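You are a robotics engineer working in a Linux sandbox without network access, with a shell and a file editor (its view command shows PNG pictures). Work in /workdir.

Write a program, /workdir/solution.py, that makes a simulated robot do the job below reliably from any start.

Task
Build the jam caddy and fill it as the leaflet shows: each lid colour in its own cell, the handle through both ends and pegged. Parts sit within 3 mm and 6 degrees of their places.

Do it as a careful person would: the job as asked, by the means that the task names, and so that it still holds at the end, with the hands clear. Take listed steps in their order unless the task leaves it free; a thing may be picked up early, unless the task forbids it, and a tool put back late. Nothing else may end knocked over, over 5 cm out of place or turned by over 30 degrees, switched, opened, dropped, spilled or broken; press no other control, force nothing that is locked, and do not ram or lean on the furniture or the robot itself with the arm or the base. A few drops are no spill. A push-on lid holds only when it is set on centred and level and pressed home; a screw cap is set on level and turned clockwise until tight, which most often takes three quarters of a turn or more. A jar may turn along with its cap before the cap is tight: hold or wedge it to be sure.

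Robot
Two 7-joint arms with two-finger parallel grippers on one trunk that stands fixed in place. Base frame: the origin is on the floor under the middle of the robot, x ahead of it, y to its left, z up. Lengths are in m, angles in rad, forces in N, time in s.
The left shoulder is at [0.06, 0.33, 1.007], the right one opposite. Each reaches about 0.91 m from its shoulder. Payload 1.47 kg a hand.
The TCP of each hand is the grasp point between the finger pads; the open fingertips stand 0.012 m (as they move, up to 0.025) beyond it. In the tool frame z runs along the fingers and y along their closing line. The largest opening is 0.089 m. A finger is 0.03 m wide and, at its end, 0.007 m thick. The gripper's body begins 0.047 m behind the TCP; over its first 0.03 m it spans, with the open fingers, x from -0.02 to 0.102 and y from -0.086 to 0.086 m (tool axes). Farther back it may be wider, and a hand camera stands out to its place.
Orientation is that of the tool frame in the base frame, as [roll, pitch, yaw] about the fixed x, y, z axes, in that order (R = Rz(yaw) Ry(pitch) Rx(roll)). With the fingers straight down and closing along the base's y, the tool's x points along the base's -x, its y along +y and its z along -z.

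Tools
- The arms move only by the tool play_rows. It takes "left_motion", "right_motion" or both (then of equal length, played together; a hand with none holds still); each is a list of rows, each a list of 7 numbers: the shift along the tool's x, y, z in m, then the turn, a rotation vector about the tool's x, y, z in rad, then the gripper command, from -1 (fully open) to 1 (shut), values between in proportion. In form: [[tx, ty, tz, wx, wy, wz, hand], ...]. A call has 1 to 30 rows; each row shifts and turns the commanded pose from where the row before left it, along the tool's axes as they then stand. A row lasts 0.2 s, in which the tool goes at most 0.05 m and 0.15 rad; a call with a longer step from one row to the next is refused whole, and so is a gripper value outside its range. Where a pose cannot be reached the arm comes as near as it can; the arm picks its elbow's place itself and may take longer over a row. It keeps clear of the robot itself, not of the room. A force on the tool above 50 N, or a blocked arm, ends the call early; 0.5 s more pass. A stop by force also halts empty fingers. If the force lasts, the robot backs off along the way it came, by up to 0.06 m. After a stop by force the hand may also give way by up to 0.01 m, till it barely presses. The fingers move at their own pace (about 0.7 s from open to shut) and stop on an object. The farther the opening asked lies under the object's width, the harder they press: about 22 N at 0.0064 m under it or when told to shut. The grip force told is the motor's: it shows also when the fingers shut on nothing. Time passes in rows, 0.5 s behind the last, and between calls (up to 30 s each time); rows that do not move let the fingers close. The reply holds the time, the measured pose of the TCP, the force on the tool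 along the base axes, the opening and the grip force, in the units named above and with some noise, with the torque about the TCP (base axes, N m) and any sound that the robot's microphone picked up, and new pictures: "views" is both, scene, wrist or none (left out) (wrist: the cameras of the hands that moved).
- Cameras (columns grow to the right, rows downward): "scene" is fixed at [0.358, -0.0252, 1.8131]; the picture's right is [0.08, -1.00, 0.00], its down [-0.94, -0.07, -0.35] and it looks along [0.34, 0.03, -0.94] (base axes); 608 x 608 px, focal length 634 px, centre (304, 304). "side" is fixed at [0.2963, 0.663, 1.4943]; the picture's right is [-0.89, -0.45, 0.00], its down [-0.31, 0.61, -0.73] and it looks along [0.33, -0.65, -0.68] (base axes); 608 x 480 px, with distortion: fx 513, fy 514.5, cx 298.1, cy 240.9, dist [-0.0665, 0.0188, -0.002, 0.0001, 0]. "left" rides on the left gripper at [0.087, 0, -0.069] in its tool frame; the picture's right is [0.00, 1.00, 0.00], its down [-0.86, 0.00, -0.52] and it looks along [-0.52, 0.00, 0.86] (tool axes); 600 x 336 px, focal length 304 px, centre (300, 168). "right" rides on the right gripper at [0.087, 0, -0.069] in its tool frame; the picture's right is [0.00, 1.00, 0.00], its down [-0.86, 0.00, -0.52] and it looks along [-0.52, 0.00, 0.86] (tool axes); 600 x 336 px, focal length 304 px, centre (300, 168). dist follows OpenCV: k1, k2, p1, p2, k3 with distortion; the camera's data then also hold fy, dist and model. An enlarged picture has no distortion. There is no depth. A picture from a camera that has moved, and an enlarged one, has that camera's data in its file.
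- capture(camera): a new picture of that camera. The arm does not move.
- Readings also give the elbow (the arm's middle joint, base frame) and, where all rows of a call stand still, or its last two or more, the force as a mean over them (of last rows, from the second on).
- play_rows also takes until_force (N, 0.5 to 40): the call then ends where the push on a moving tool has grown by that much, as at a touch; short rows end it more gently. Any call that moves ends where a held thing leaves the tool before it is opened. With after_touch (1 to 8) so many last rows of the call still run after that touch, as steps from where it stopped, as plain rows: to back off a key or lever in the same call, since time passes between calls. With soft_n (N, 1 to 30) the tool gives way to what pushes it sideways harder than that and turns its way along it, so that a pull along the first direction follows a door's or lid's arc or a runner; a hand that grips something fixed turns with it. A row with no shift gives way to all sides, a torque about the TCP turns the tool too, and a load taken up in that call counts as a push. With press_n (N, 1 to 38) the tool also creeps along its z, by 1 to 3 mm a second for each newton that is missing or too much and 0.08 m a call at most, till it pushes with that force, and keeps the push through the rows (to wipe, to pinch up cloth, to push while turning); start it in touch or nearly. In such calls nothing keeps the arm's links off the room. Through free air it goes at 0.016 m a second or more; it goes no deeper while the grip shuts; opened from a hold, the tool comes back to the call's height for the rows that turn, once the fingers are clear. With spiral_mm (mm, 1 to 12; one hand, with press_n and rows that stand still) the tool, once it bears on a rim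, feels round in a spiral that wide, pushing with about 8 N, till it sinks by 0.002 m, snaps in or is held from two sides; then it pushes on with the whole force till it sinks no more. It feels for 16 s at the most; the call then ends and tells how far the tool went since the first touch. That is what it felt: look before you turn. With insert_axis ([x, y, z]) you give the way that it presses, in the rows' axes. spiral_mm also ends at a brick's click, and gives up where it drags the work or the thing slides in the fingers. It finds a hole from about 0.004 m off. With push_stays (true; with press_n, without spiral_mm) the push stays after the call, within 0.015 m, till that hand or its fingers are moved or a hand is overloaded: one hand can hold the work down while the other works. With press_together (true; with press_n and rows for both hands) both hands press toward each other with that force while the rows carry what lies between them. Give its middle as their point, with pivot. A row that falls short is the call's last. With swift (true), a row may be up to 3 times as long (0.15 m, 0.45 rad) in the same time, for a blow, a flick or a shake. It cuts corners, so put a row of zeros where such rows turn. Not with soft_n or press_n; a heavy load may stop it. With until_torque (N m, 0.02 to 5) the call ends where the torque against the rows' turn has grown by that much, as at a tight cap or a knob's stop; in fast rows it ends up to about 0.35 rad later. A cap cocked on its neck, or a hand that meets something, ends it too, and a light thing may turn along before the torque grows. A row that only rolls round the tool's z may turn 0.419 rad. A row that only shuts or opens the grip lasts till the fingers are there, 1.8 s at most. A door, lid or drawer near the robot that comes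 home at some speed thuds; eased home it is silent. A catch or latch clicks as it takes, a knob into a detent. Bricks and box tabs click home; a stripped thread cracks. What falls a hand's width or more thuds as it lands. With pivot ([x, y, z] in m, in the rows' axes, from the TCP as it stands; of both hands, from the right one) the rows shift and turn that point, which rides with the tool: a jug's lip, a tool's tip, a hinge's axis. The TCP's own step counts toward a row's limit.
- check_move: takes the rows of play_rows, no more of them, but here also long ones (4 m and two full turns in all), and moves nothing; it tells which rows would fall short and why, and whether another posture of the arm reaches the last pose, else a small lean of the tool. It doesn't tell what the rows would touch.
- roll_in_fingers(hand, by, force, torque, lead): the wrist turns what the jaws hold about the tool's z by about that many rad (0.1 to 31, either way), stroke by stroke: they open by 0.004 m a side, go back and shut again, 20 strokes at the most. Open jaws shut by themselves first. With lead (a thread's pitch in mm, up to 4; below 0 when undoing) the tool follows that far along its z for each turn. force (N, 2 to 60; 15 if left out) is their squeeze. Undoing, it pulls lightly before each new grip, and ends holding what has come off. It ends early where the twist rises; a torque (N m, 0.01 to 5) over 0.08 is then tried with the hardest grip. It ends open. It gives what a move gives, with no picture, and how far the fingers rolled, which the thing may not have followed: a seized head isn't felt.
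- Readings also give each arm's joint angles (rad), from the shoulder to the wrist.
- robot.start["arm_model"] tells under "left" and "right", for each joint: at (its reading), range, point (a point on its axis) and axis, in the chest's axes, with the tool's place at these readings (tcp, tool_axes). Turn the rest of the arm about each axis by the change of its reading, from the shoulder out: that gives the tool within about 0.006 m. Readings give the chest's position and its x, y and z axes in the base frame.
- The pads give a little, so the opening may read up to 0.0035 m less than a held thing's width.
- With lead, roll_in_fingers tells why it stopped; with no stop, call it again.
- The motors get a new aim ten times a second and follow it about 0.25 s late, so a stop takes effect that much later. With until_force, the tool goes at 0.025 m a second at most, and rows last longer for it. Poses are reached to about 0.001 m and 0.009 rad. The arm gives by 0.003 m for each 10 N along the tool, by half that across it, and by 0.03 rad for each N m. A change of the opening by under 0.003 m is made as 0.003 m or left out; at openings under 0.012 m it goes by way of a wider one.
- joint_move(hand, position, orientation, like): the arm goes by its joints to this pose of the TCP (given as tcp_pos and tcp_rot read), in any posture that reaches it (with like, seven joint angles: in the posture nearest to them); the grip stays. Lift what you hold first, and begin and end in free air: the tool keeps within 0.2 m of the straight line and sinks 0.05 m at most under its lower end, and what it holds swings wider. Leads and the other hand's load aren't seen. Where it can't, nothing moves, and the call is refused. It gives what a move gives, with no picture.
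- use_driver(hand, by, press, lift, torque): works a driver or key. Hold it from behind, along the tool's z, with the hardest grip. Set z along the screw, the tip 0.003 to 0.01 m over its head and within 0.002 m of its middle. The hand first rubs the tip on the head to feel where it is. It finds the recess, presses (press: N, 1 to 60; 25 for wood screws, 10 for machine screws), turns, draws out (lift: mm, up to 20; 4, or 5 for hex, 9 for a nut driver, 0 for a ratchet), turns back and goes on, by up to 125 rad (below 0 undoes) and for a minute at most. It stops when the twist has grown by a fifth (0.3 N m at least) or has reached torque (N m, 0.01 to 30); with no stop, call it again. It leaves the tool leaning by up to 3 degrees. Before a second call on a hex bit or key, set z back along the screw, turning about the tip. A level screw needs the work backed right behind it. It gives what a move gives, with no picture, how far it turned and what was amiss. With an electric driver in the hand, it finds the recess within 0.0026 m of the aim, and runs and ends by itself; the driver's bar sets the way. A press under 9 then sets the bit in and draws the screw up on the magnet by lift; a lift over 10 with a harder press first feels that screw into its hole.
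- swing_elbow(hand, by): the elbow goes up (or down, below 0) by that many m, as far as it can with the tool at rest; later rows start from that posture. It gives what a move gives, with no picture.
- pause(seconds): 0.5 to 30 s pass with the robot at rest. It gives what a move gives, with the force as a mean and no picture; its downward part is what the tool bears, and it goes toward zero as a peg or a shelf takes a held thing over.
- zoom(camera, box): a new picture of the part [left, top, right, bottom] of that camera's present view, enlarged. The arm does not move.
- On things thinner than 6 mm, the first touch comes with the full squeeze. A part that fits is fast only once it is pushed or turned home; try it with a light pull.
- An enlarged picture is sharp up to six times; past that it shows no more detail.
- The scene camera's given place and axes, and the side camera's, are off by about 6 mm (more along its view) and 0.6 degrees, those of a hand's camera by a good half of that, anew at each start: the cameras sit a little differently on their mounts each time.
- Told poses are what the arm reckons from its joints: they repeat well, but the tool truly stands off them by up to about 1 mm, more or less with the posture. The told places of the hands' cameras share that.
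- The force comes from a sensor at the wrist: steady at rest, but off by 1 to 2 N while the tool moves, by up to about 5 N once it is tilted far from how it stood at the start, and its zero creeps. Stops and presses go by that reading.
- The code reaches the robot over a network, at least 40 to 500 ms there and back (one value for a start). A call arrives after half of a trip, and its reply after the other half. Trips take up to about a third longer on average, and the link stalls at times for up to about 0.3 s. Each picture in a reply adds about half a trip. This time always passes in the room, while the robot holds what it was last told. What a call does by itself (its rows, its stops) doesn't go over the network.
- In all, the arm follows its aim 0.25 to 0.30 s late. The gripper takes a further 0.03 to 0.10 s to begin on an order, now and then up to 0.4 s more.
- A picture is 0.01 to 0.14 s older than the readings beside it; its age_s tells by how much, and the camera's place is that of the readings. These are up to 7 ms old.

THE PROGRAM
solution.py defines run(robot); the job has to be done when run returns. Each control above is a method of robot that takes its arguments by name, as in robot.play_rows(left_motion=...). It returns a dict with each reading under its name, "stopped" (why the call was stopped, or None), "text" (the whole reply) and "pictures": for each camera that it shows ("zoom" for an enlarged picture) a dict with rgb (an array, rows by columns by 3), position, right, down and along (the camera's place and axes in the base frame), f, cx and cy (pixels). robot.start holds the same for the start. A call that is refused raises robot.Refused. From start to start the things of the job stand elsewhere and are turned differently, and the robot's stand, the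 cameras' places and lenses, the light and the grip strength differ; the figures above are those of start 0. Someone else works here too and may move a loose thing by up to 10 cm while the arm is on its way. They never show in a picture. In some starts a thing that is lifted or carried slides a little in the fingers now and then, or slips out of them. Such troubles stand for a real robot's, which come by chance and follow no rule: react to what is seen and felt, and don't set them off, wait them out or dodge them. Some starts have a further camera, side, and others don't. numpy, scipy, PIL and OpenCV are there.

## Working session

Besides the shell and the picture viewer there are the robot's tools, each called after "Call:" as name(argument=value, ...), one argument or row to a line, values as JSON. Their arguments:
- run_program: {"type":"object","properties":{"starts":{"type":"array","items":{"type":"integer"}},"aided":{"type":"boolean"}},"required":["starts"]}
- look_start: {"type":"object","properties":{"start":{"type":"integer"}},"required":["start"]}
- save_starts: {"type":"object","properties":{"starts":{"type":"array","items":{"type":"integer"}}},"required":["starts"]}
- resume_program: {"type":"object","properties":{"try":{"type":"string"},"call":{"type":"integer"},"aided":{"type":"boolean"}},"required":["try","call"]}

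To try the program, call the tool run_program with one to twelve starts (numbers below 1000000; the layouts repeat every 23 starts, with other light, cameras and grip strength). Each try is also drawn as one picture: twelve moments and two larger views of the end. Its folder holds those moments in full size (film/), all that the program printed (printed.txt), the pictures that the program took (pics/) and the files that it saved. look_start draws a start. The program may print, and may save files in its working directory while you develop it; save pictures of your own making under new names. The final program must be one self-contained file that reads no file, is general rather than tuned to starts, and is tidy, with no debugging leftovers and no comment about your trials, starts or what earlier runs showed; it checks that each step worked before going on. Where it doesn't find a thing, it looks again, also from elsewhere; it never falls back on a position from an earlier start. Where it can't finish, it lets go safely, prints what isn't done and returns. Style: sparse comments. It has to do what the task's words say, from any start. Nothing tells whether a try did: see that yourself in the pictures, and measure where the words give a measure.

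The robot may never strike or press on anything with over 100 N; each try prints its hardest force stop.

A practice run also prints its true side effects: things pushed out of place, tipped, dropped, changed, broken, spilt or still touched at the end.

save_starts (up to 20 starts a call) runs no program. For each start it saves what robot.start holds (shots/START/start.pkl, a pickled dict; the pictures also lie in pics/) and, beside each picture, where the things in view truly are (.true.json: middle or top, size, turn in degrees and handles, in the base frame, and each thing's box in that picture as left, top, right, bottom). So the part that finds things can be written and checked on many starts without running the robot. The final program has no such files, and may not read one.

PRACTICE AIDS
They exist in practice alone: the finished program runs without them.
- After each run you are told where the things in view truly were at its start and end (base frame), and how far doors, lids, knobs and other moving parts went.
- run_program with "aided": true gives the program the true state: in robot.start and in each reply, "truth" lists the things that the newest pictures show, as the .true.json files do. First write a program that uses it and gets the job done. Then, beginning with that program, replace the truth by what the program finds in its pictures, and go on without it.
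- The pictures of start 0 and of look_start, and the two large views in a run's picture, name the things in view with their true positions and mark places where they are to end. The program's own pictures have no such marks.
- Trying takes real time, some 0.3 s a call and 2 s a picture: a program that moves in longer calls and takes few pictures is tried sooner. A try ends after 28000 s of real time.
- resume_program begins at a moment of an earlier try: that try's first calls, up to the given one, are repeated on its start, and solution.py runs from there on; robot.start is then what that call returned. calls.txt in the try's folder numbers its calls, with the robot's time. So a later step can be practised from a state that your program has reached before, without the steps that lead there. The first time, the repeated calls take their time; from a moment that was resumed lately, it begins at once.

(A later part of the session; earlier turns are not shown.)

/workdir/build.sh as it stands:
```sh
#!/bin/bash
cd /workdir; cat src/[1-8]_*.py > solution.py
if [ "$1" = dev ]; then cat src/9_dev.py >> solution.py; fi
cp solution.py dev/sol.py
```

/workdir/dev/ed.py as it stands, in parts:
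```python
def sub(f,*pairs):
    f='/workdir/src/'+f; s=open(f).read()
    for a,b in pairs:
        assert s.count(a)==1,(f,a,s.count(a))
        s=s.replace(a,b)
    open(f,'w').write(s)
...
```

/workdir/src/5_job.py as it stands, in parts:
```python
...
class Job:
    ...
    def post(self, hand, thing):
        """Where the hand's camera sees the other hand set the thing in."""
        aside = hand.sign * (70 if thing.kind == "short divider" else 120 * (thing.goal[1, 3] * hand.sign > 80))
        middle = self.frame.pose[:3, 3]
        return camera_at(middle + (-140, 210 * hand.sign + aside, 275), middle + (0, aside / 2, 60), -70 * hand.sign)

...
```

```bash
cd /workdir && cat src/1_geometry.py
```

```text
"""Build the jam caddy and fill it as its leaflet shows. Lengths in mm, angles in degrees."""
import itertools
from functools import cached_property, lru_cache

import cv2
import numpy as np
from scipy import ndimage
from scipy.spatial import ConvexHull
from scipy.spatial.transform import Rotation

# ---------------------------------------------------------------- poses (4 x 4)

norm = np.linalg.norm
inv = np.linalg.inv
UP = np.array([0.0, 0.0, 1.0])


def unit(v):
    return v / max(norm(v), 1e-9)


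def span(reach, step):
    return np.arange(-(reach // step), reach // step + 1) * step


def twist(v):
    """Pose from a shift and a rotation vector."""
    T = np.eye(4)
    T[:3, :3] = Rotation.from_rotvec(v[3:6], degrees=True).as_matrix()
    T[:3, 3] = v[:3]
    return T


def untwist(T):
    return np.r_[T[:3, 3], Rotation.from_matrix(T[:3, :3]).as_rotvec(degrees=True)]


def shift(x=0.0, y=0.0, z=0.0):
    T = np.eye(4)
    T[:3, 3] = x, y, z
    return T


def turn(x=0.0, y=0.0, z=0.0):
    return twist([0, 0, 0, x, y, z])


def apply(T, points):
    return np.asarray(points, float) @ T[:3, :3].T + T[:3, 3]


def heading(T):
    """Turn of a thing's long (y) axis about the vertical."""
    return np.degrees(np.arctan2(-T[0, 1], T[1, 1]))


def tilt(T):
    return np.degrees(np.arccos(np.clip(T[2, 2], -1, 1)))


def wrap(angle, period=360.0):
    return (angle + period / 2) % period - period / 2


def blend(A, B, t):
    d = untwist(inv(A) @ B)
    return A @ twist(d * t)


# ---------------------------------------------------------------- shapes

def box(x0, x1, y0, y1, z0, z1):
    return np.array(list(itertools.product((x0, x1), (y0, y1), (z0, z1))), float)


def prism(outline, y0, y1):
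    return np.array([(x, y, z) for x, z in outline for y in (y0, y1)], float)


def lathe(*profile, sides=32):
    a = np.arange(sides) * 2 * np.pi / sides
    return np.vstack([np.c_[r * np.cos(a), r * np.sin(a), np.full(sides, z)] for r, z in profile])


class Shape:
    """A union of convex solids, with sample points along its edges."""

    def __init__(self, solids, step=2.0, rings=()):
        hulls = [ConvexHull(s) for s in solids]
        self.solids = [s[h.vertices] for s, h in zip(solids, hulls)]
        self.planes = [np.unique(h.equations.round(5), axis=0) for h in hulls]
        self.balls = [(s.mean(0), norm(s - s.mean(0), axis=1).max()) for s in self.solids]
        self.corners = np.vstack(self.solids)
        self.middle = (self.corners.min(0) + self.corners.max(0)) / 2
        self.radius = norm(self.corners - self.middle, axis=1).max()
        core = self.middle + np.random.default_rng(0).uniform(-0.45, 0.45, (300, 3)) * np.ptp(self.corners, axis=0)
        self.core = core[self.distance(core) < 0][:150]
        rows = []
        for h in hulls:
            for i, j in ((i, j) for i, near in enumerate(h.neighbors) for j in near if j > i):
                n1, n2 = h.equations[i, :3], h.equations[j, :3]
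                if n1 @ n2 < 0.9999:
                    a, b = h.points[np.intersect1d(h.simplices[i], h.simplices[j])]
                    length = norm(b - a)
                    count = max(1, int(length / step))
                    for t in (np.arange(count) + 0.5) / count:
                        rows.append([*(a + t * (b - a)), *((b - a) / length), *n1, *n2,
                                     n1 @ n2 < 0.6, min(1.0, length / step)])
        rows = np.array(rows)
        P, N1, N2 = rows[:, :3], rows[:, 6:9], rows[:, 9:12]
        self.skin = np.vstack([P, self.corners])
        buried = (self.distance(P + 0.4 * N1 - 0.1 * N2) < 0) | (self.distance(P + 0.4 * N2 - 0.1 * N1) < 0)
        rows = [rows[~buried]]
        for centre, radius, up in rings:
            c, s = np.cos(np.arange(20) * np.pi / 10), np.sin(np.arange(20) * np.pi / 10)
            rows.append(np.c_[centre + radius * np.c_[c, s, 0 * c], -s, c, 0 * c,
                              np.tile([0, 0, up, 0, 0, up, 1, 1.5], (20, 1))])
        rows = np.vstack(rows)
        self.points, self.tangents, self.n1, self.n2 = (rows[:, k:k + 3] for k in (0, 3, 6, 9))
        self.sharp, self.weight = rows[:, 12] > 0, rows[:, 13]

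    def distance(self, points):
        """A lower bound of each point's distance; below 0 inside."""
        return np.min([(points @ p[:, :3].T + p[:, 3]).max(1) for p in self.planes], axis=0)

    def hides(self, points, eye, margin):
        hidden = np.zeros(len(points), bool)
        rays = eye - points
        length2 = (rays ** 2).sum(1)
        for planes, (centre, radius) in zip(self.planes, self.balls):
            if (planes[:, :3] @ eye + planes[:, 3]).max() < 8:
                continue
            t = np.clip(((centre - points) * rays).sum(1) / length2, 0, 1)
            k = np.flatnonzero((norm(points + t[:, None] * rays - centre, axis=1) < radius + 4) & ~hidden)
            if len(k):
                a = points[k] @ planes[:, :3].T + planes[:, 3] - margin
                b = rays[k] @ planes[:, :3].T
                t = -a / np.where(np.abs(b) < 1e-9, 1e-9, b)
                hidden[k] = np.where(b < 0, t, 0).max(1).clip(0) < np.where(b >= 0, t, 1).min(1).clip(None, 1)
        return hidden


def gap(shape_a, pose_a, shape_b, pose_b):
    """Clearance between two placed shapes, up to 30."""
    best = 30.0
    for a, b, T in ((shape_a, shape_b, inv(pose_b) @ pose_a), (shape_b, shape_a, inv(pose_a) @ pose_b)):
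        if norm(apply(T, a.middle) - b.middle) > a.radius + b.radius + best:
            break
        P = apply(T, a.skin)
        P = P[((P > b.corners.min(0) - best) & (P < b.corners.max(0) + best)).all(1)]
        if len(P):
            best = min(best, b.distance(P).min())
    return best


def apart(shape, A, B):
    return norm(apply(A, shape.corners) - apply(B, shape.corners), axis=1).max()


# The caddy's axes: x across it (away from the robot), y along it, z up from its underside.
BOARD_Z = 731.0
FLOOR, WALL, PEAK = 8.0, 46.0, 127.8
GABLE_IN, GABLE_OUT = 85.4, 93.3
SLAT_X, NOTCH_Y, CELL_X, CELL_Y = 59.15, 27.85, 30.8, 55.65
HOLE_Z, PEG_Y = 108.7, 102.0
PLANK_H, JAR_H, PEG_SHAFT, PEG_H = 34.0, 58.0, 22.0, 40.0
BOTH = (1, -1)


def frame_solids():
    solids = [box(-70.4, 70.4, -GABLE_OUT, GABLE_OUT, 0, FLOOR)]
    for s in BOTH:
        inner, outer, rib = s * GABLE_IN, s * GABLE_OUT, s * 80.5
        solids += [box(-70.2, 70.2, inner, outer, FLOOR, WALL),
                   prism([(-52.3, WALL), (52.3, WALL), (22, 99.9), (-22, 99.9)], inner, outer),
                   prism([(-22, 117.5), (22, 117.5), (15, PEAK), (-15, PEAK)], inner, outer)]
        for t in BOTH:
            solids += [box(t * 63.3, t * 70.2, rib, inner, FLOOR, WALL),
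                       box(t * 6.5, t * 55.0, rib, inner, FLOOR, WALL),
                       box(t * 8.6, t * 22, inner, outer, 99.9, 117.5)]
    return solids


def rails(inner, half_length):
    return Shape([box(s * inner, s * (inner + 6.8), -half_length, half_length, 0, 12) for s in BOTH])


SHAPES = {
    "board": Shape([box(-260, 260, -470, 470, -9, 0)], step=40),
    "frame": Shape(frame_solids()),
    "slat": Shape([np.vstack([box(-3.4, 3.4, -83.7, 83.7, 1, 33), box(-2.4, 2.4, -84.7, 84.7, 1, 33),
                              box(-2.4, 2.4, -83.7, 83.7, 0, PLANK_H)])]),
    "long divider": Shape([box(-5.9, 5.9, -84.7, 84.7, 0, 16.7), box(-5.9, 5.9, -24.2, 24.2, 16.7, PLANK_H)]
                          + [box(-5.9, 5.9, s * 31.5, s * 84.7, 16.7, PLANK_H) for s in BOTH]),
    "short divider": Shape([box(-2.9, 2.9, -54.5, 54.5, 17.3, PLANK_H)]
                           + [box(-2.9, 2.9, s * 6.6, s * 54.5, 0, 17.3) for s in BOTH]),
    "jar": Shape([lathe((21, 0), (23, 2), (23, 43), (21, 45)), lathe((22.5, 45), (22.5, 56.5), (21, JAR_H))]),
    "handle": Shape([np.vstack([box(-8, 8, -116.7, 116.7, 2.1, 13.9), box(-5.9, 5.9, -116.7, 116.7, 0, 16),
                                box(-5.7, 5.7, -119, 119, 3.5, 12.5), box(-4.5, 4.5, -119, 119, 2.3, 13.7)])],
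                    rings=[((0, s * PEG_Y, z), 3.3, up) for s in BOTH for z, up in ((16, 1), (0, -1))]),
    "peg": Shape([lathe((2, 0), (3, 2), (3, PEG_SHAFT), sides=16),
                  lathe((7, PEG_SHAFT), (7, PEG_H - 1.5), (5.5, PEG_H), sides=24)], step=1.0),
}
ROUND = ("jar", "peg")
# What bears a round thing's colour: the lid, the head.
MARKS = {"jar": Shape(SHAPES["jar"].solids[1:]), "peg": Shape(SHAPES["peg"].solids[1:])}
HOLDERS = {
    "slat": rails(4.4, 50), "long divider": rails(6.9, 50), "short divider": rails(3.9, 40),
    "handle": Shape([box(-15, 15, s * 66, s * 77, -10, 0) for s in BOTH]),
    "peg": Shape([lathe((10.5, -1), (10.5, 20))]),
}
# The standing leaflet and the wall on the right, in the board's axes.
SURROUNDINGS = Shape([prism([(75, 0), (220, 275), (230, 0)], -215, 215), box(-500, 300, -560, -520, 0, 700)], step=40)

# ---------------------------------------------------------------- the hand

OPEN = 89.0
POINT_DOWN = turn(y=180)
HAND_CAMERA = shift(87, 0, -69) @ turn(y=-31.21) @ turn(z=90)


def tip_reach(opening):
    """How far the fingertips stand beyond the TCP."""
    return np.sqrt(58 ** 2 - (opening / 2 - 7) ** 2) - 33.1


@lru_cache(maxsize=None)
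def hand_shape(opening):
    y, z = opening / 2, tip_reach(opening)
    corner_y, corner_z = np.interp(opening, (0, 46, OPEN), (55, 73, 87)), np.interp(opening, (0, OPEN), (-36, -62))
    solids = [np.vstack([box(-21, 21, -48, 48, -47, -48), box(-29, 29, -50, 50, -90, -91),
                         box(-38, 38, -44, 44, -145, -146)]),
              lathe((46, -146), (50, -290), sides=8),
              box(-56, -28, -17, 17, -120, -79),
              prism([(95, -63), (111, -86), (88, -98), (74, -75)], -14, 14),
              prism([(33, -126), (33, -112), (80, -82), (87, -92)], -6, 6)]
    for s in BOTH:
        knuckle = box(-1, 1, s * (y + 3), s * (y + 18), z - 52, z - 37)
        solids += [box(-15.5, 15.5, s * y, s * (y + 6.5), z - 38, z),
                   box(-8.5, 8.5, s * (y + 5), s * (y + 12.5), z - 40, z - 7),
                   np.vstack([knuckle * (13, 1, 1), box(-13, 13, s * 12, s * 28, -60, -55)]),
                   np.vstack([knuckle * (8, 1, 1),
                              box(-8, 8, s * (corner_y - 10), s * corner_y, corner_z - 8, corner_z + 3),
                              box(-8, 8, s * 44, s * 50, corner_z - 25, corner_z - 20)])]
    return Shape(solids, step=4.0)


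def hand_at(opening):
    return hand_shape(int(round(np.clip(opening, 0, OPEN))))


class Thing:
    """pose is in the axes of parent (the robot if None, a hand's name, another thing); goal in those of base."""

    def __init__(self, kind, pose, colour=None, shape=None, parent=None):
        self.kind, self.pose, self.colour, self.parent = kind, pose, colour, parent
        self.shape = shape or SHAPES[kind]
        self.name = f"{colour} jar" if kind == "jar" else kind
        self.base = self.goal = None
```

```bash
cd /workdir && cat src/2_vision.py; cat dev/sim.py dev/lg.sh dev/ed.py
```

```text
# ---------------------------------------------------------------- pictures

# Hue range and saturation range, after balancing on the cream board.
COLOURS = {
    "red": (-14, 13, 0.45, 1), "orange": (15, 40, 0.55, 1), "yellow": (46, 68, 0.42, 1),
    "green": (80, 130, 0.35, 1), "blue": (205, 245, 0.42, 1), "purple": (262, 315, 0.3, 1),
    "wood": (8, 42, 0.24, 1), "pine": (22, 56, 0.13, 0.68), "paint": (85, 175, 0.14, 1),
    "pink": (-14, 10, 0.25, 1), "cream": (-180, 180, 0, 0.16),
}
LIDS = ("red", "orange", "yellow", "green", "blue", "purple")
OPPONENT = np.array([[0.33, 0.33, 0.33], [1.2, -1.2, 0], [0.7, 0.7, -1.4]], np.float32).T


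class View:
    """One picture, with where its camera and both hands stood."""

    def __init__(self, camera, picture, mount, hands, cream=(1.0, 0.89, 0.7)):
        self.camera, self.mount, self.hands = camera, mount, hands
        self.rgb = np.asarray(picture["rgb"])[..., :3]
        self.told = shift(*np.asarray(picture["position"]) * 1000)
        axes = np.array([picture["right"], picture["down"], picture["along"]]).T
        self.told[:3, :3] = Rotation.from_matrix(axes).as_matrix()
        self.f, self.centre = picture["f"], np.array([picture["cx"], picture["cy"]]) - 0.5
        self.size = np.array(self.rgb.shape[1::-1])
        self.nudge, self.maps = np.eye(4), {}
        self.small = cv2.resize(self.rgb, None, fx=0.125, fy=0.125, interpolation=cv2.INTER_AREA) + 2.0
        self.grid = np.dstack(np.meshgrid(*(np.linspace(0, 1, n) for n in self.small.shape[1::-1])))
        x, y, _ = np.moveaxis(self.ground(self.grid * self.size, BOARD_Z), 2, 0)
        red, _, blue = np.moveaxis(self.small, 2, 0)
        self.pale = ((x > 500) & (x < 850) & (np.abs(y) < 520) & (self.small.min(2) > 50) & (red < 252)
                     & (blue > 0.5 * red) & (blue < 0.97 * red))
        self.cream = np.median((self.small / red[..., None])[self.pale], 0) if self.pale.mean() > 0.2 else cream
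        self.gain = (np.mean(self.cream) / np.array(self.cream)).astype(np.float32)
        self.image = cv2.GaussianBlur(self.rgb.astype(np.float32), (0, 0), 0.7) * self.gain

    @cached_property
    def tones(self):
        """The picture relative to the colour that the board has at each place in it."""
        u, v = 2 * self.grid.reshape(-1, 2).T - 1
        A, logs = np.c_[u * 0 + 1, u, v, u * u, u * v, v * v], np.log(self.small * self.gain).reshape(-1, 3)
        level = np.percentile(logs, 75)
        weight = use = 1.0 * (self.pale.ravel() & (np.ptp(logs, axis=1) < 0.2))
        for spread in (0.15, 0.1, 0.06):
            field = level + A @ np.linalg.solve(A.T @ (A * weight[:, None]) + np.diag([0.3, 1, 1, 2, 2, 2]),
                                                A.T @ ((logs - level) * weight[:, None]))
            weight = use / (1 + (np.abs(logs - field).max(1) / spread) ** 2) ** 2
        field = np.exp(field).reshape(self.small.shape).astype(np.float32)
        return (self.image + 2) / cv2.resize(field, self.rgb.shape[1::-1])

    @property
    def pose(self):
        return self.told @ self.mount.pose @ self.nudge

    def project(self, points):
        c = apply(inv(self.pose), points)
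        depth = c[..., 2]
        return c[..., :2] / np.maximum(depth, 1.0)[..., None] * self.f + self.centre, depth

    def ground(self, uv, z):
        """Where the rays through these pixels meet the level z."""
        T = self.pose
        uv = (np.asarray(uv, float) - self.centre) / self.f
        rays = np.concatenate([uv, np.ones_like(uv[..., :1])], axis=-1) @ T[:3, :3].T
        return T[:3, 3] + rays * ((z - T[2, 3]) / np.minimum(rays[..., 2:], -1e-3))

    def inside(self, uv, border=2):
        return ((uv >= border) & (uv <= self.size - 1 - border)).all(-1)

    def place(self, thing):
        if thing.parent is None:
            return thing.pose
        if isinstance(thing.parent, str):
            return self.hands[thing.parent][0] @ thing.pose
        return self.place(thing.parent) @ thing.pose

    def colour(self, name):
        """How much each pixel is of that colour, from 0 to 1."""
        if name not in self.maps:
            h0, h1, s0, s1 = COLOURS[name]
            hue, sat, value = cv2.split(cv2.cvtColor(self.tones, cv2.COLOR_RGB2HSV))
            off = np.abs(wrap(hue - (h0 + h1) / 2)) - (h1 - h0) / 2
            if name == "pine":
                sat = sat + 0.15 * np.log(value)
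            self.maps[name] = (np.clip(1 - off / 6, 0, 1) * np.clip(0.5 + (sat - s0) / (0.8 * s0 + 1e-6), 0, 1)
                               * np.clip(1 - (sat - s1) / 0.1, 0, 1) * np.clip(value / 0.05 - 1, 0, 1))
        return self.maps[name]

    def outlines(self, shape, T):
        """Each solid's outline in pixels."""
        out = []
        for solid in shape.solids:
            uv, depth = self.project(apply(T, solid))
            if depth.min() > 12:
                out.append(cv2.convexHull(uv.clip(-20000, 20000).astype(np.float32))[:, 0])
        return out

    def cover(self, placed, grow=0):
        mask = np.zeros(self.rgb.shape[:2], np.uint8)
        for shape, T in placed:
            for outline in self.outlines(shape, T):
                cv2.fillConvexPoly(mask, (outline * 8).round().astype(np.int32), 1, shift=3)
        return cv2.dilate(mask, np.ones((2 * grow + 1,) * 2, np.uint8)) > 0

    def hand_shapes(self):
        return [(hand_at(opening), T) for T, opening in self.hands.values()]

    def unhidden(self, X, thing, others):
        """Which of the thing's points are in the picture, with nothing else in front."""
        uv, depth = self.project(X)
        keep, eye = self.inside(uv, 5) & (depth > 30), self.pose[:3, 3]
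        blockers = [(o.shape, self.place(o), -0.2 if o.parent is thing else 0.6) for o in others if o is not thing]
        for other, placed, margin in blockers + [(s, p, 1.2) for s, p in self.hand_shapes()]:
            back = inv(placed)
            keep[keep] = ~other.hides(apply(back, X[keep]), apply(back, eye), margin)
        return keep

    def tint(self, thing, others):
        """How much each visible sample of the thing has its colour."""
        X = apply(self.place(thing), MARKS.get(thing.kind, thing.shape).core)
        column, row = self.project(X[self.unhidden(X, thing, others)])[0].round().astype(int).T
        return self.colour(thing.colour)[row, column]

    def edges(self, thing, others):
        """The thing's edge samples that show: indices, points, pixels, normals, pixels per mm and weights."""
        shape, T = thing.shape, self.place(thing)
        eye = apply(inv(T), self.pose[:3, 3])
        rays = eye - shape.points
        rays /= norm(rays, axis=1)[:, None]
        a, b = (rays * shape.n1).sum(1), (rays * shape.n2).sum(1)
        outline = a * b < 0
        k = np.flatnonzero((outline | (shape.sharp & (a > 0.1) & (b > 0.1)))
                           & (np.abs((rays * shape.tangents).sum(1)) < 0.96))
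        k = k[~shape.hides(shape.points[k], eye, -0.2)]
        X = apply(T, shape.points[k])
        uv, depth = self.project(X)
        keep = self.unhidden(X, thing, others) & (X[:, 2] > BOARD_Z + 2.5)
        k, X, uv, depth = k[keep], X[keep], uv[keep], depth[keep]
        along = self.project(X + 0.1 * shape.tangents[k] @ T[:3, :3].T)[0] - uv
        normals = np.c_[-along[:, 1], along[:, 0]] / norm(along, axis=1)[:, None]
        return k, X, uv, normals, self.f / depth, np.where(outline[k], 1.0, 0.5) * shape.weight[k]

    def nearest_edge(self, uv, normals, reach):
        """Offset along each normal to the best colour step within reach (pixels), and its contrast."""
        d = span(np.ceil(reach.max()) + 1.5, 0.5)
        tangents = np.c_[normals[:, 1], -normals[:, 0]]
        profile = 0
        for side in (-1.5, 0, 1.5):
            q = (uv[:, None] + normals[:, None] * d[:, None] + side * tangents[:, None]).astype(np.float32)
            profile = profile + cv2.remap(self.image, q[..., 0], q[..., 1], cv2.INTER_CUBIC,
                                          borderMode=cv2.BORDER_REPLICATE) / 3
        step = norm((profile[:, 2:] - profile[:, :-2]) @ OPPONENT, axis=2)
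        contrast = step[:, 1:-1] / (profile[:, 2:-2].mean(2) + 25)
        peak = (step[:, 1:-1] >= step[:, 2:]) & (step[:, 1:-1] > step[:, :-2])
        d = d[2:-2]
        score = peak * np.minimum(contrast, 0.2 + 0.2 * contrast) * np.exp(-(d / reach[:, None]) ** 2)
        k, i = score.argmax(1), np.arange(len(uv))
        a, b, c = step[i, k], step[i, k + 1], step[i, k + 2]
        found = (score[i, k] > 0) & (np.abs(d[k]) < 1.5 * reach)
        return (d[k] + 0.25 * (a - c) / np.minimum(a - 2 * b + c, -1e-6)) * found, contrast[i, k] * found


class Mount:
    """How a camera truly sits, against where it is told to be."""

    def __init__(self):
        self.pose = np.eye(4)


FINE = (2.5, 2, 1.5, 1.2, 0.9, 0.7, 0.6)
COARSE = (6, 5, 4, 3) + FINE


def fit(views, used, world, free, reaches=FINE):
    """Move the free things, mounts and views until the edges of the used things match the pictures.

    free maps each of them to the spread of its six degrees of freedom, in its own axes.
    Returns, for each used thing, the share of its edge samples that match and their number.
    """
    slot = {key: slice(6 * i, 6 * i + 6) for i, key in enumerate(free)}
    field = {key: "nudge" if isinstance(key, View) else "pose" for key in free}
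    first = {key: getattr(key, field[key]).copy() for key in free}
    stiffness = np.concatenate([1 / np.maximum(np.array(s, float), 1e-4) ** 2 for s in free.values()] or [[]])
    tally = {}

    def slopes(T, X, direction):
        local, pull = apply(inv(T), X), direction @ T[:3, :3]
        return np.c_[pull, np.radians(np.cross(local, pull))]

    for reach in reaches:
        rows = []
        for view, thing in itertools.product(views, used):
            k, X, uv, normals, scale, weight = view.edges(thing, world)
            if len(k) < 4:
                continue
            window = np.maximum(reach * scale, 1.5)
            offset, contrast = view.nearest_edge(uv, normals, window)
            camera = view.pose
            across = np.c_[normals, -((uv - view.centre) / view.f * normals).sum(1)] @ camera[:3, :3].T
            J = np.zeros((len(k), len(stiffness)))
            link = thing
            while isinstance(link, Thing):
                if link in slot:
                    J[:, slot[link]] = slopes(view.place(link), X, across)
                link = link.parent
            for key in (view, view.mount):
                if key in slot:
                    J[:, slot[key]] = -slopes(camera, X, across)
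            noise = 2.5 ** 2 * (0.2 ** 2 + (0.25 / scale) ** 2)
            rows.append((J, offset / scale, weight * np.clip(contrast / 0.12, 0, 1) ** 2 / noise,
                         0.45 * window / scale, contrast, weight, np.full(len(k), used.index(thing)),
                         np.maximum(0.6, 0.8 / scale)))
        if not rows:
            return {thing: (0.0, 0) for thing in used}
        J, miss, trust, width, contrast, weight, owner, allowed = (np.concatenate(c) for c in zip(*rows))
        delta = np.zeros(len(stiffness))
        if free:
            drift = np.concatenate([untwist(inv(first[key]) @ getattr(key, field[key])) for key in free])
            for _ in range(6):
                w = trust / (1 + ((miss - J @ delta) / width) ** 2) ** 2
                delta = np.linalg.solve(J.T @ (J * w[:, None]) + np.diag(stiffness),
                                        J.T @ (w * miss) - stiffness * drift)
            for key in free:
                setattr(key, field[key], getattr(key, field[key]) @ twist(delta[slot[key]]))
        good = (np.abs(miss - J @ delta) < allowed) & (contrast > 0.05)
        for i, thing in enumerate(used):
            total = weight[owner == i].sum()
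            tally[thing] = (weight[good & (owner == i)].sum() / max(total, 1e-6), int((owner == i).sum()))
    return tally


def scan(views, thing, world, *ranges):
    """The thing's pose, shifted and turned about its middle over these six ranges, whose edges show best."""
    moves = np.array(list(itertools.product(*(np.atleast_1d(r) for r in ranges))), float)
    turns, middle = Rotation.from_rotvec(moves[:, 3:], degrees=True).as_matrix(), thing.shape.middle
    score = np.zeros(len(moves))
    for view in views:
        k, _, _, normals, scale, weight = view.edges(thing, world)
        every = slice(None, None, 1 + len(k) // 300)
        k, side, weight = k[every], (normals * np.maximum(scale, 1)[:, None])[every], weight[every] * every.step
        for i in range(0, len(moves) if len(k) else 0, 1000):
            points = (thing.shape.points[k] - middle) @ turns[i:i + 1000].transpose(0, 2, 1)
            uv = view.project(apply(view.place(thing), points + middle + moves[i:i + 1000, None, :3]))[0]
            a, b = (cv2.remap(view.image, (uv + s * side).astype(np.float32), None, cv2.INTER_LINEAR,
                              borderMode=cv2.BORDER_REPLICATE) for s in BOTH)
            contrast = norm((a - b) @ OPPONENT, axis=2) / ((a + b).mean(2) / 2 + 25)
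            score[i:i + 1000] += np.minimum(contrast, 0.2) @ weight
    return thing.pose @ shift(*middle) @ twist(moves[score.argmax()]) @ shift(*-middle)


def settle(views, thing, world, starts, spread):
    """Fit one thing from each start and keep the best. Returns the shares of its edges and colour that show."""
    results = []
    for thing.pose, reaches in starts:
        share, count = fit(views, [thing], world, {thing: spread}, reaches)[thing]
        tint = np.concatenate([view.tint(thing, world) for view in views])
        results.append((share * count / (count + 2), tint.sum() / (len(tint) + 2), thing.pose))
    share, tint, thing.pose = max(results, key=lambda r: r[0] + 0.3 * r[1])
    return share, tint


def spot(view, shape, like, known, guess, reach, turns=(0,), cell=1.5):
    """Slide and turn the shape's outline over a colour map, near the guess. Returns the best pose and its score.

    like is the map; known marks the pixels that count.
    """
    middle = apply(guess, shape.middle)
    level = middle[2]
    candidates = []
    for angle in turns:
        T = shift(*middle) @ turn(z=angle) @ shift(*-middle) @ guess
        candidates.append((T, [(view.ground(o, level)[:, :2] - middle[:2]) / cell for o in view.outlines(shape, T)]))
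    if not all(outlines for _, outlines in candidates):
        return guess, 0.0
    band = max(2, int(round(max(min(5.0, shape.radius / 5), shape.radius / 25) / cell)))
    half = int(min(np.abs(np.vstack([o for _, outlines in candidates for o in outlines])).max(), 400)) + band + 2
    slide = int(np.ceil(reach / cell))
    axis = np.arange(-half - slide, half + slide + 1) * cell
    X, Y = np.meshgrid(middle[0] + axis, middle[1] + axis)
    uv, depth = view.project(np.dstack([X, Y, np.full(X.shape, level)]))
    uv = uv.astype(np.float32)
    counts = cv2.remap(known.astype(np.float32), uv[..., 0], uv[..., 1], cv2.INTER_LINEAR) * (depth > 1)
    like = cv2.remap(like, uv[..., 0], uv[..., 1], cv2.INTER_LINEAR) * counts
    best = guess, 0.0
    for T, outlines in candidates:
        body = np.zeros((2 * half + 1,) * 2, np.uint8)
        for outline in outlines:
            cv2.fillConvexPoly(body, ((outline + half) * 16).round().astype(np.int32), 1, shift=4)
        ring = cv2.dilate(body, cv2.getStructuringElement(cv2.MORPH_ELLIPSE, (2 * band + 1,) * 2)) - body
        score = 0
        for mask, sign in ((body, 1), (ring, -1)):
            hit, seen = (cv2.matchTemplate(m, mask.astype(np.float32), cv2.TM_CCORR) for m in (like, counts))
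            score = score + sign * hit / (0.85 * seen + 0.15 * mask.sum())
        row, column = np.unravel_index(score.argmax(), score.shape)
        if score[row, column] > best[1]:
            best = shift((column - slide) * cell, (row - slide) * cell) @ T, float(score[row, column])
    return best


def blobs(like, least):
    """Centre, area and pixels of each patch of a colour map."""
    count, labels, stats, centres = cv2.connectedComponentsWithStats((like > 0.5).astype(np.uint8))
    order = [i for i in np.argsort(-stats[:, 4]) if i and stats[i, 4] >= least]
    return [(centres[i], stats[i, 4], np.argwhere(labels == i)[:, ::-1]) for i in order[:12]]


def read_plan(view, axes):
    """The lid colours of the leaflet's view from above: {(row, column): colour}, rows from near, columns from right."""
    discs = {c: [(p, a) for p, a, _ in blobs(view.colour(c), 12)] for c in LIDS if c != "orange"}
    cells = list(itertools.product(range(2), range(3)))
    for anchor, area in discs["blue"]:
        size = np.sqrt(area)
        picks = {}
        for colour, found in discs.items():
            near = [(a, tuple(p)) for p, a in found if norm(p - anchor) < 5.5 * size and 0.35 < a / area < 3]
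            if near:
                picks[colour] = max(near)[1]
        if len(picks) < len(discs):
            continue
        P = apply(inv(axes), view.ground(list(picks.values()), BOARD_Z + 30))[:, :2]
        for layout in itertools.permutations(cells, len(picks)):
            A = np.c_[np.array(layout), np.ones(len(layout))]
            (row, column, _), *_ = solution = np.linalg.lstsq(A, P, rcond=None)
            if (row[0] > 1.5 * abs(row[1]) and column[1] > 1.5 * abs(column[0])
                    and np.abs(A @ solution[0] - P).max() < 0.15 * column[1]):
                plan = dict(zip(layout, picks))
                return {cell: plan.get(cell, "orange") for cell in cells}
    return None


from tools import *
import json,sol,time
sol.log=lambda *a:None
NAMES={'caddy frame':('frame','wood',64),'side slat':('slat','paint',17),'long divider':('long divider','pine',17),'short divider':('short divider','pine',17),'handle bar':('handle','wood',8),'peg':('peg','pink',20),
 'strawberry jam jar':('jar','red',29),'apricot jam jar':('jar','orange',29),'plum jam jar':('jar','purple',29),'gooseberry jam jar':('jar','green',29),'blueberry jam jar':('jar','blue',29),'lemon jam jar':('jar','yellow',29)}
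def model(cx,cy,a):
    """synthetic job with frame dragged near"""
    job=Job(FakeRobot(0)); C=shift(cx,cy,731)@turn(z=a); job.board=Thing('board',C@shift(60),'cream')
    job.frame=f=Thing('frame',shift(*(job.board.pose@WORKPLACE)[:3,3]),'wood'); P=[]
    def add(k,c,x,y,base,goal):
        t=Thing(k,C@shift(x,y,RESTING.get(k,0)),c); t.base,t.goal=base,goal; P.append(t); return t
    add('slat','paint',-150,300,f,shift(SLAT_X,0,8)); add('slat','paint',-95,300,f,shift(-SLAT_X,0,8)); s=add('long divider','pine',-37,300,f,shift(z=8))
    add('short divider','pine',22,370,s,shift(y=-NOTCH_Y)@turn(z=90)); add('short divider','pine',22,225,s,shift(y=NOTCH_Y)@turn(z=90))
    spots=[(x,y) for x in (-145,-60) for y in (-210,-295,-380)]; np.random.shuffle(spots)
    for (r,c),col,xy in zip(itertools.product(range(2),range(3)),LIDS,spots): add('jar',col,*xy,f,shift((2*r-1)*CELL_X,(c-1)*CELL_Y,8))
    b=add('handle','wood',20,-290,f,shift(z=HOLE_Z-8))
    for sd,x in ((1,-145),(-1,-75)): add('peg','pink',x,160,b,shift(0,sd*PEG_Y,16-PEG_SHAFT))
    job.world=[job.board,f]+P+[Thing('holder',t.pose,shape=HOLDERS[t.kind]) for t in P if t.kind in HOLDERS]; job.parts=P
    return job
if __name__=='__main__':
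  for cx,cy,a in ((746,-77,3),(746,61,-3),(713,-77,-3),(713,61,3)):
    job=model(cx,cy,a); out=[]; t0=time.time()
    job.travel=lambda h,T: setattr(h,'pose',T)
    for t in job.parts:
        try: h,w,T,held=job.choose(t)
        except Trouble as e: print(e); continue
        c,G,_=job.ending(h,t,w,inv(held)); o=job.other(h); job.watch(o,t); E=job.place(t.base)@G@inv(held)
        g=min(gap(hand_at(89),raised(E,z),hand_at(89),o.pose) for z in (0,50,100))
        out.append(f'{t.kind[:4]}:{h.side[0]} y{heading(T)%360:.0f}>{heading(E)%360:.0f} l{180-tilt(E):.0f} c{job.strain(h,T,w+16,t):.1f}/{c:.1f} g{g:.0f} b{o.wrist_bend(o.pose):.0f}')
        t.pose,t.parent=t.goal,t.base
    print(cx,cy,a,round(time.time()-t0),' | '.join(out))
#!/bin/bash
# lg.sh RUN FROM_PATTERN [N lines]: compact log
grep -A${3:-60} -m1 -E "$2" /workdir/runs/$1/log.txt | sed -E 's/ +/ /g; s/play_ //; s/ sp[-0-9]+ j7 [-0-9.]+ ey[-0-9]+//; s/\[ /[/g; s/ \]/]/g; s/stopped in row [0-9]+ \((left|right) hand\)/STOP/; s/: the force on the tool changed.*//' | cut -c1-200
def sub(f,*pairs):
    f='/workdir/src/'+f; s=open(f).read()
    for a,b in pairs:
        assert s.count(a)==1,(f,a,s.count(a))
        s=s.replace(a,b)
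    open(f,'w').write(s)
def between(f,a,b,new):
    f='/workdir/src/'+f; s=open(f).read(); i=s.index(a); j=s.index(b,i); open(f,'w').write(s[:i]+new+s[j:])
```

```bash
cd /workdir && python - <<'E'
import sys; sys.path.insert(0,'dev')
from ed import *
sub('5_job.py',("""        aside = hand.sign * (70 if thing.kind == "short divider" else 120 * (thing.goal[1, 3] * hand.sign > 80))
""","""        aside = hand.sign * (70 if thing.kind == "short divider" else np.clip(1.4 * thing.goal[1, 3] * hand.sign, 0, 140))
"""))
E
./build.sh dev && cd dev && timeout 550 python sim.py
```

```text
746 -77 3 9 slat:l y93>90 l25 c2.7/1.1 g30 b41 | slat:l y93>90 l20 c2.0/0.0 g30 b41 | long:l y93>90 l15 c1.9/0.0 g30 b41 | shor:l y93>180 l15 c0.7/0.0 g30 b47 | shor:l y93>180 l20 c1.4/1.0 g30 b47 | jar:r y108>105 l10 c0.0/0.0 g30 b39 | jar:r y213>240 l10 c0.0/0.0 g30 b39 | jar:r y258>255 l10 c0.0/0.0 g30 b40 | jar:r y93>75 l20 c0.0/2.5 g30 b39 | jar:r y258>285 l20 c0.0/0.4 g30 b39 | jar:r y273>285 l20 c0.0/0.4 g30 b40 | hand:r y93>270 l10 c1.8/0.5 g30 b39 | peg:l y93>90 l20 c0.0/0.0 g30 b41 | peg:l y108>135 l20 c0.0/0.2 g30 b54
746 61 -3 5 slat:l y87>90 l15 c2.1/0.0 g30 b39 | slat:l y87>90 l15 c2.1/0.0 g30 b39 | long:l y87>90 l15 c2.0/0.0 g30 b39 | shor:l y267>180 l15 c2.5/0.5 g30 b40 | shor:l y87>180 l15 c3.6/2.2 g30 b40 | jar:r y102>105 l10 c0.0/0.5 g30 b41 | jar:r y132>240 l10 c0.0/0.0 g30 b41 | jar:r y207>255 l10 c0.0/0.0 g30 b47 | jar:r y237>240 l0 c0.0/3.4 g30 b41 | jar:r y282>285 l20 c0.0/1.4 g30 b41 | jar:r y267>270 l20 c0.0/4.7 g30 b47 | hand:r y267>270 l0 c2.3/0.2 g30 b41 | peg:l y87>90 l20 c0.0/0.0 g30 b39 | peg:l y117>225 l20 c0.0/0.1 g30 b45
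713 -77 -3 9 slat:l y87>90 l20 c2.0/0.0 g30 b40 | slat:l y87>90 l20 c2.0/0.0 g30 b40 | long:l y87>90 l15 c1.9/0.0 g30 b40 | shor:l y267>180 l15 c0.8/0.0 g30 b46 | shor:l y87>180 l15 c2.0/0.0 g30 b46 | jar:r y102>105 l10 c0.0/0.1 g30 b38 | jar:r y237>240 l10 c0.0/0.0 g30 b38 | jar:r y252>255 l10 c0.0/0.0 g30 b39 | jar:r y87>75 l20 c0.0/2.7 g30 b38 | jar:r y267>285 l20 c0.0/0.4 g30 b38 | jar:r y102>285 l20 c0.0/0.4 g30 b39 | hand:r y87>270 l10 c0.1/0.5 g30 b38 | peg:l y87>90 l20 c0.0/0.0 g30 b40 | peg:l y117>180 l20 c0.0/0.0 g30 b54
713 61 3 7 slat:l y93>90 l20 c2.1/0.0 g30 b38 | slat:l y93>90 l20 c2.0/0.0 g30 b38 | long:l y93>90 l15 c1.9/0.0 g30 b38 | shor:l y273>180 l15 c0.5/1.0 g30 b40 | shor:l y93>180 l15 c0.5/3.2 g30 b40 | jar:r y108>105 l10 c0.0/0.5 g30 b40 | jar:r y243>240 l10 c0.0/0.0 g30 b40 | jar:r y258>255 l10 c0.0/0.0 g30 b46 | jar:r y243>240 l0 c0.0/2.9 g30 b40 | jar:r y273>285 l20 c0.0/0.4 g30 b40 | jar:r y273>285 l20 c0.0/0.5 g30 b46 | hand:r y273>270 l0 c3.0/0.3 g30 b40 | peg:l y93>90 l20 c0.0/0.0 g30 b38 | peg:l y108>225 l20 c0.0/0.1 g30 b45
```

Call:
run_program(
  starts=[0,5,6,7],
)

```text
start 0: the program ran to its end; ended at 935 s after 603 calls; force stops 0; side effects: none; picture: runs/016_start0/film.png
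truly, at the start (base frame, m): caddy frame middle [0.746, 0.0, 0.795], turned -91.0 degrees; side slat middle [0.6, 0.302, 0.748], turned -91.0 degrees; side slat middle [0.655, 0.301, 0.748], turned -91.0 degrees; long divider middle [0.713, 0.3, 0.748], turned -91.0 degrees; short divider middle [0.772, 0.37, 0.748], turned -91.0 degrees; short divider middle [0.771, 0.225, 0.748], turned -91.0 degrees; strawberry jam jar middle [0.683, -0.294, 0.76], turned -116.0 degrees; apricot jam jar middle [0.597, -0.378, 0.76], turned -99.0 degrees; plum jam jar middle [0.684, -0.209, 0.76], turned -82.0 degrees; gooseberry jam jar middle [0.598, -0.293, 0.76], turned -115.0 degrees; blueberry jam jar middle [0.682, -0.379, 0.76], turned -98.0 degrees; lemon jam jar middle [0.599, -0.208, 0.76], turned -81.0 degrees; handle bar middle [0.763, -0.29, 0.749], turned -91.0 degrees; peg middle [0.603, 0.162, 0.752], turned -91.0 degrees; peg middle [0.673, 0.161, 0.752], turned -91.0 degrees
truly, at the end (base frame, m): caddy frame middle [0.634, -0.008, 0.795], turned -91.0 degrees; side slat middle [0.694, -0.009, 0.756], turned -91.0 degrees; side slat middle [0.576, -0.008, 0.756], turned -90.0 degrees; long divider middle [0.634, -0.008, 0.756], turned -91.0 degrees; short divider middle [0.634, 0.019, 0.756], turned 180.0 degrees; short divider middle [0.634, -0.036, 0.756], turned -1.0 degrees; strawberry jam jar middle [0.605, 0.048, 0.768], turned -117.0 degrees; apricot jam jar middle [0.604, -0.007, 0.768], turned -68.0 degrees; plum jam jar middle [0.603, -0.063, 0.768], turned -83.0 degrees; gooseberry jam jar middle [0.667, 0.046, 0.768], turned -111.0 degrees; blueberry jam jar middle [0.666, -0.009, 0.768], turned 52.0 degrees; lemon jam jar middle [0.665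, -0.063, 0.768], turned -82.0 degrees; handle bar middle [0.634, -0.009, 0.838], turned -90.0 degrees; peg middle [0.634, 0.093, 0.844], turned -95.0 degrees; peg middle [0.634, -0.11, 0.844], turned -11.0 degrees; cream work board middle [0.806, -0.001, 0.738], turned -91.0 degrees
Trying again: the green jar has slipped from the fingers.
Trying again: the left hand does not get where it is sent.
The caddy is built and filled.

start 5: the program ran to its end; ended at 921 s after 554 calls; force stops 0; side effects: none; picture: runs/016_start5/film.png
truly, at the start (base frame, m): caddy frame middle [0.724, -0.043, 0.795], turned -93.0 degrees; side slat middle [0.588, 0.264, 0.748], turned -93.0 degrees; side slat middle [0.643, 0.261, 0.748], turned -93.0 degrees; long divider middle [0.7, 0.259, 0.748], turned -93.0 degrees; short divider middle [0.763, 0.326, 0.748], turned -93.0 degrees; short divider middle [0.756, 0.181, 0.748], turned -93.0 degrees; strawberry jam jar middle [0.65, -0.335, 0.76], turned -118.0 degrees; apricot jam jar middle [0.561, -0.416, 0.76], turned -101.0 degrees; plum jam jar middle [0.654, -0.25, 0.76], turned -84.0 degrees; gooseberry jam jar middle [0.565, -0.331, 0.76], turned -117.0 degrees; blueberry jam jar middle [0.646, -0.419, 0.76], turned -100.0 degrees; lemon jam jar middle [0.569, -0.246, 0.76], turned -83.0 degrees; handle bar middle [0.73, -0.333, 0.749], turned -93.0 degrees; peg middle [0.586, 0.124, 0.752], turned -93.0 degrees; peg middle [0.656, 0.121, 0.752], turned -93.0 degrees
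truly, at the end (base frame, m): caddy frame middle [0.615, -0.03, 0.795], turned -90.0 degrees; side slat middle [0.674, -0.029, 0.756], turned -90.0 degrees; side slat middle [0.555, -0.029, 0.756], turned -90.0 degrees; long divider middle [0.615, -0.03, 0.756], turned -90.0 degrees; short divider middle [0.614, -0.003, 0.756], turned -180.0 degrees; short divider middle [0.615, -0.057, 0.756], turned 0.0 degrees; strawberry jam jar middle [0.584, 0.025, 0.768], turned -114.0 degrees; apricot jam jar middle [0.585, -0.03, 0.768], turned -68.0 degrees; plum jam jar middle [0.584, -0.085, 0.768], turned -81.0 degrees; gooseberry jam jar middle [0.645, 0.026, 0.768], turned -99.0 degrees; blueberry jam jar middle [0.646, -0.03, 0.768], turned 69.0 degrees; lemon jam jar middle [0.645, -0.085, 0.768], turned -80.0 degrees; handle bar middle [0.614, -0.031, 0.838], turned 90.0 degrees; peg middle [0.614, 0.071, 0.844], turned -86.0 degrees; peg middle [0.615, -0.133, 0.844], turned -11.0 degrees; cream work board middle [0.784, -0.045, 0.738], turned -93.0 degrees
The caddy is built and filled.

start 6: the program ran to its end; ended at 857 s after 590 calls; force stops 0; side effects: none; picture: runs/016_start6/film.png
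truly, at the start (base frame, m): caddy frame middle [0.742, 0.017, 0.795], turned -89.0 degrees; side slat middle [0.589, 0.316, 0.748], turned -89.0 degrees; side slat middle [0.644, 0.316, 0.748], turned -89.0 degrees; long divider middle [0.702, 0.317, 0.748], turned -89.0 degrees; short divider middle [0.76, 0.387, 0.748], turned -89.0 degrees; short divider middle [0.762, 0.242, 0.748], turned -89.0 degrees; strawberry jam jar middle [0.685, -0.278, 0.76], turned -114.0 degrees; apricot jam jar middle [0.601, -0.364, 0.76], turned -97.0 degrees; plum jam jar middle [0.684, -0.193, 0.76], turned -80.0 degrees; gooseberry jam jar middle [0.6, -0.279, 0.76], turned -113.0 degrees; blueberry jam jar middle [0.686, -0.363, 0.76], turned -96.0 degrees; lemon jam jar middle [0.599, -0.194, 0.76], turned -79.0 degrees; handle bar middle [0.765, -0.273, 0.749], turned -89.0 degrees; peg middle [0.595, 0.176, 0.752], turned -89.0 degrees; peg middle [0.665, 0.176, 0.752], turned -89.0 degrees
truly, at the end (base frame, m): caddy frame middle [0.627, 0.012, 0.795], turned -90.0 degrees; side slat middle [0.686, 0.012, 0.756], turned -90.0 degrees; side slat middle [0.568, 0.012, 0.756], turned -90.0 degrees; long divider middle [0.627, 0.012, 0.756], turned -90.0 degrees; short divider middle [0.627, -0.015, 0.756], turned -180.0 degrees; short divider middle [0.627, 0.04, 0.756], turned 0.0 degrees; strawberry jam jar middle [0.596, 0.068, 0.768], turned -114.0 degrees; apricot jam jar middle [0.596, 0.012, 0.768], turned -68.0 degrees; plum jam jar middle [0.597, -0.044, 0.768], turned -81.0 degrees; gooseberry jam jar middle [0.658, 0.068, 0.768], turned -99.0 degrees; blueberry jam jar middle [0.658, 0.013, 0.768], turned 55.0 degrees; lemon jam jar middle [0.658,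 -0.044, 0.768], turned -78.0 degrees; handle bar middle [0.627, 0.011, 0.838], turned -90.0 degrees; peg middle [0.626, 0.113, 0.844], turned -105.0 degrees; peg middle [0.626, -0.091, 0.844], turned 15.0 degrees; cream work board middle [0.802, 0.018, 0.738], turned -89.0 degrees
Trying again: the peg is not to be seen.
The caddy is built and filled.

start 7: the program ran to its end; ended at 905 s after 543 calls; force stops 0; side effects: none; picture: runs/016_start7/film.png
truly, at the start (base frame, m): caddy frame middle [0.737, -0.038, 0.795], turned -92.0 degrees; side slat middle [0.597, 0.267, 0.748], turned -92.0 degrees; side slat middle [0.652, 0.265, 0.748], turned -92.0 degrees; long divider middle [0.71, 0.263, 0.748], turned -92.0 degrees; short divider middle [0.771, 0.331, 0.748], turned -92.0 degrees; short divider middle [0.767, 0.186, 0.748], turned -92.0 degrees; strawberry jam jar middle [0.667, -0.331, 0.76], turned -117.0 degrees; apricot jam jar middle [0.579, -0.413, 0.76], turned -100.0 degrees; plum jam jar middle [0.67, -0.246, 0.76], turned -83.0 degrees; gooseberry jam jar middle [0.582, -0.328, 0.76], turned -116.0 degrees; blueberry jam jar middle [0.664, -0.415, 0.76], turned -99.0 degrees; lemon jam jar middle [0.585, -0.243, 0.76], turned -82.0 degrees; handle bar middle [0.747, -0.328, 0.749], turned -92.0 degrees; peg middle [0.597, 0.127, 0.752], turned -92.0 degrees; peg middle [0.667, 0.125, 0.752], turned -92.0 degrees
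truly, at the end (base frame, m): caddy frame middle [0.61, -0.032, 0.795], turned -91.0 degrees; side slat middle [0.67, -0.032, 0.756], turned -91.0 degrees; side slat middle [0.551, -0.031, 0.756], turned -91.0 degrees; long divider middle [0.61, -0.032, 0.756], turned -91.0 degrees; short divider middle [0.61, -0.005, 0.756], turned 179.0 degrees; short divider middle [0.61, -0.06, 0.756], turned -1.0 degrees; strawberry jam jar middle [0.58, 0.024, 0.768], turned -114.0 degrees; apricot jam jar middle [0.579, -0.032, 0.768], turned -69.0 degrees; plum jam jar middle [0.579, -0.086, 0.768], turned -82.0 degrees; gooseberry jam jar middle [0.642, 0.023, 0.768], turned -85.0 degrees; blueberry jam jar middle [0.642, -0.032, 0.768], turned 84.0 degrees; lemon jam jar middle [0.641, -0.088, 0.768], turned -81.0 degrees; handle bar middle [0.61, -0.031, 0.838], turned 90.0 degrees; peg middle [0.61, 0.071, 0.844], turned -75.0 degrees; peg middle [0.61, -0.133, 0.844], turned -12.0 degrees; cream work board middle [0.797, -0.04, 0.738], turned -92.0 degrees
The caddy is built and filled.
```

View /workdir/runs/016_start0/film.png

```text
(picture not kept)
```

```bash
cd /workdir && cp -r src /tmp/src_016 && mkdir -p keep && cp -r src keep/src_016
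for s in 0 5 6 7; do echo == $s; grep -E "TROUBLE|found|carve|hand_over" runs/016_start$s/log.txt | head -12; grep "=>" runs/016_start$s/log.txt | sed -E 's/.*=> +//; s/\(.*\)//' | tr '\n' ';'; tail -2 runs/016_start$s/log.txt | cut -c1-150; done
```

```text
== 0
TROUBLE the green jar has slipped from the fingers
 carve137 green jar at [ 597.05 -296.39  756.  ] -> 582 [ 647.7  -358.81  768.54]
   found  green jar (614.5,-318.2,753.6 h114.08 t88.3)
hand_over right green jar [call 403, 1665s]
TROUBLE the left hand does not get where it is sent
slat  misfit 1.8;slat  misfit 2.5;long divider  misfit 0.6;short divider  misfit 0.7;short divider  misfit 1.4;purple jar  misfit 2.1;orange jar  misfit 2.1;red jar  misfit 1.4;yellow jar  misfit 2.6;blue jar  misfit 2.7;green jar  misfit 2.3;handle  misfit 1.2;peg  misfit 0.8;peg  misfit 0.6;  #602 joint r (400.5,-149.5,850.2 h-89.82 t179.8) w88.7 F[-0.4 -0.3  0.1] sp326 j7 -1.1 ey-318   
  #603 play_ r (400.3,-149.7,850.0 h-89.82 t179.9) w88.7 F[-0.51  0.02  0.22] sp326 j7 -1.1 ey-318   
== 5
slat  misfit 0.7;slat  misfit 1.8;long divider  misfit 1.2;short divider  misfit 0.6;short divider  misfit 1.3;purple jar  misfit 2.1;orange jar  misfit 2.1;red jar  misfit 2.0;yellow jar  misfit 2.0;blue jar  misfit 1.8;green jar  misfit 2.9;handle  misfit 0.7;peg  misfit 0.7;peg  misfit 1.0;  #553 joint r (399.8,-149.8,850.3 h-90.10 t179.9) w88.9 F[ 0.3 -0.7  0.5] sp328 j7 -1.1 ey-320   
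  #554 play_ r (399.7,-149.8,850.5 h-90.10 t179.9) w88.9 F[ 0.23 -0.56  0.32] sp328 j7 -1.1 ey-320   
== 6
TROUBLE the peg is not to be seen
 carve187 peg at [664.57 176.79 756.  ] -> 418 [597.27  76.59 814.97]
   found  peg (665.5,174.6,731.8 h-10.61 t2.9)
slat  misfit 1.3;slat  misfit 1.1;long divider  misfit 0.8;short divider  misfit 1.5;short divider  misfit 0.7;purple jar  misfit 2.3;orange jar  misfit 2.7;red jar  misfit 1.6;yellow jar  misfit 1.9;blue jar  misfit 2.1;green jar  misfit 1.1;handle  misfit 1.0;peg  misfit 0.5;peg  misfit 1.0;  #589 joint r (400.6,-149.8,850.1 h-89.99 t179.9) w88.8 F[ 0.4 -0.2  0.4] sp326 j7 -1.1 ey-319   
  #590 play_ r (400.4,-150.0,849.6 h-89.99 t179.9) w88.8 F[ 0.21 -0.22  0.31] sp327 j7 -1.1 ey-319   
== 7
slat  misfit 1.4;slat  misfit 2.4;long divider  misfit 0.5;short divider  misfit 0.6;short divider  misfit 0.7;purple jar  misfit 2.3;orange jar  misfit 2.1;red jar  misfit 1.8;yellow jar  misfit 2.4;blue jar  misfit 2.0;green jar  misfit 2.3;handle  misfit 1.0;peg  misfit 0.7;peg  misfit 0.7;  #542 joint r (400.3,-149.8,850.5 h-89.99 t179.8) w88.8 F[-0.1  0.3 -0.1] sp326 j7 -1.1 ey-322   
  #543 play_ r (400.3,-149.8,850.5 h-89.99 t179.8) w88.8 F[-0.08  0.22  0.  ] sp326 j7 -1.1 ey-322   
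```

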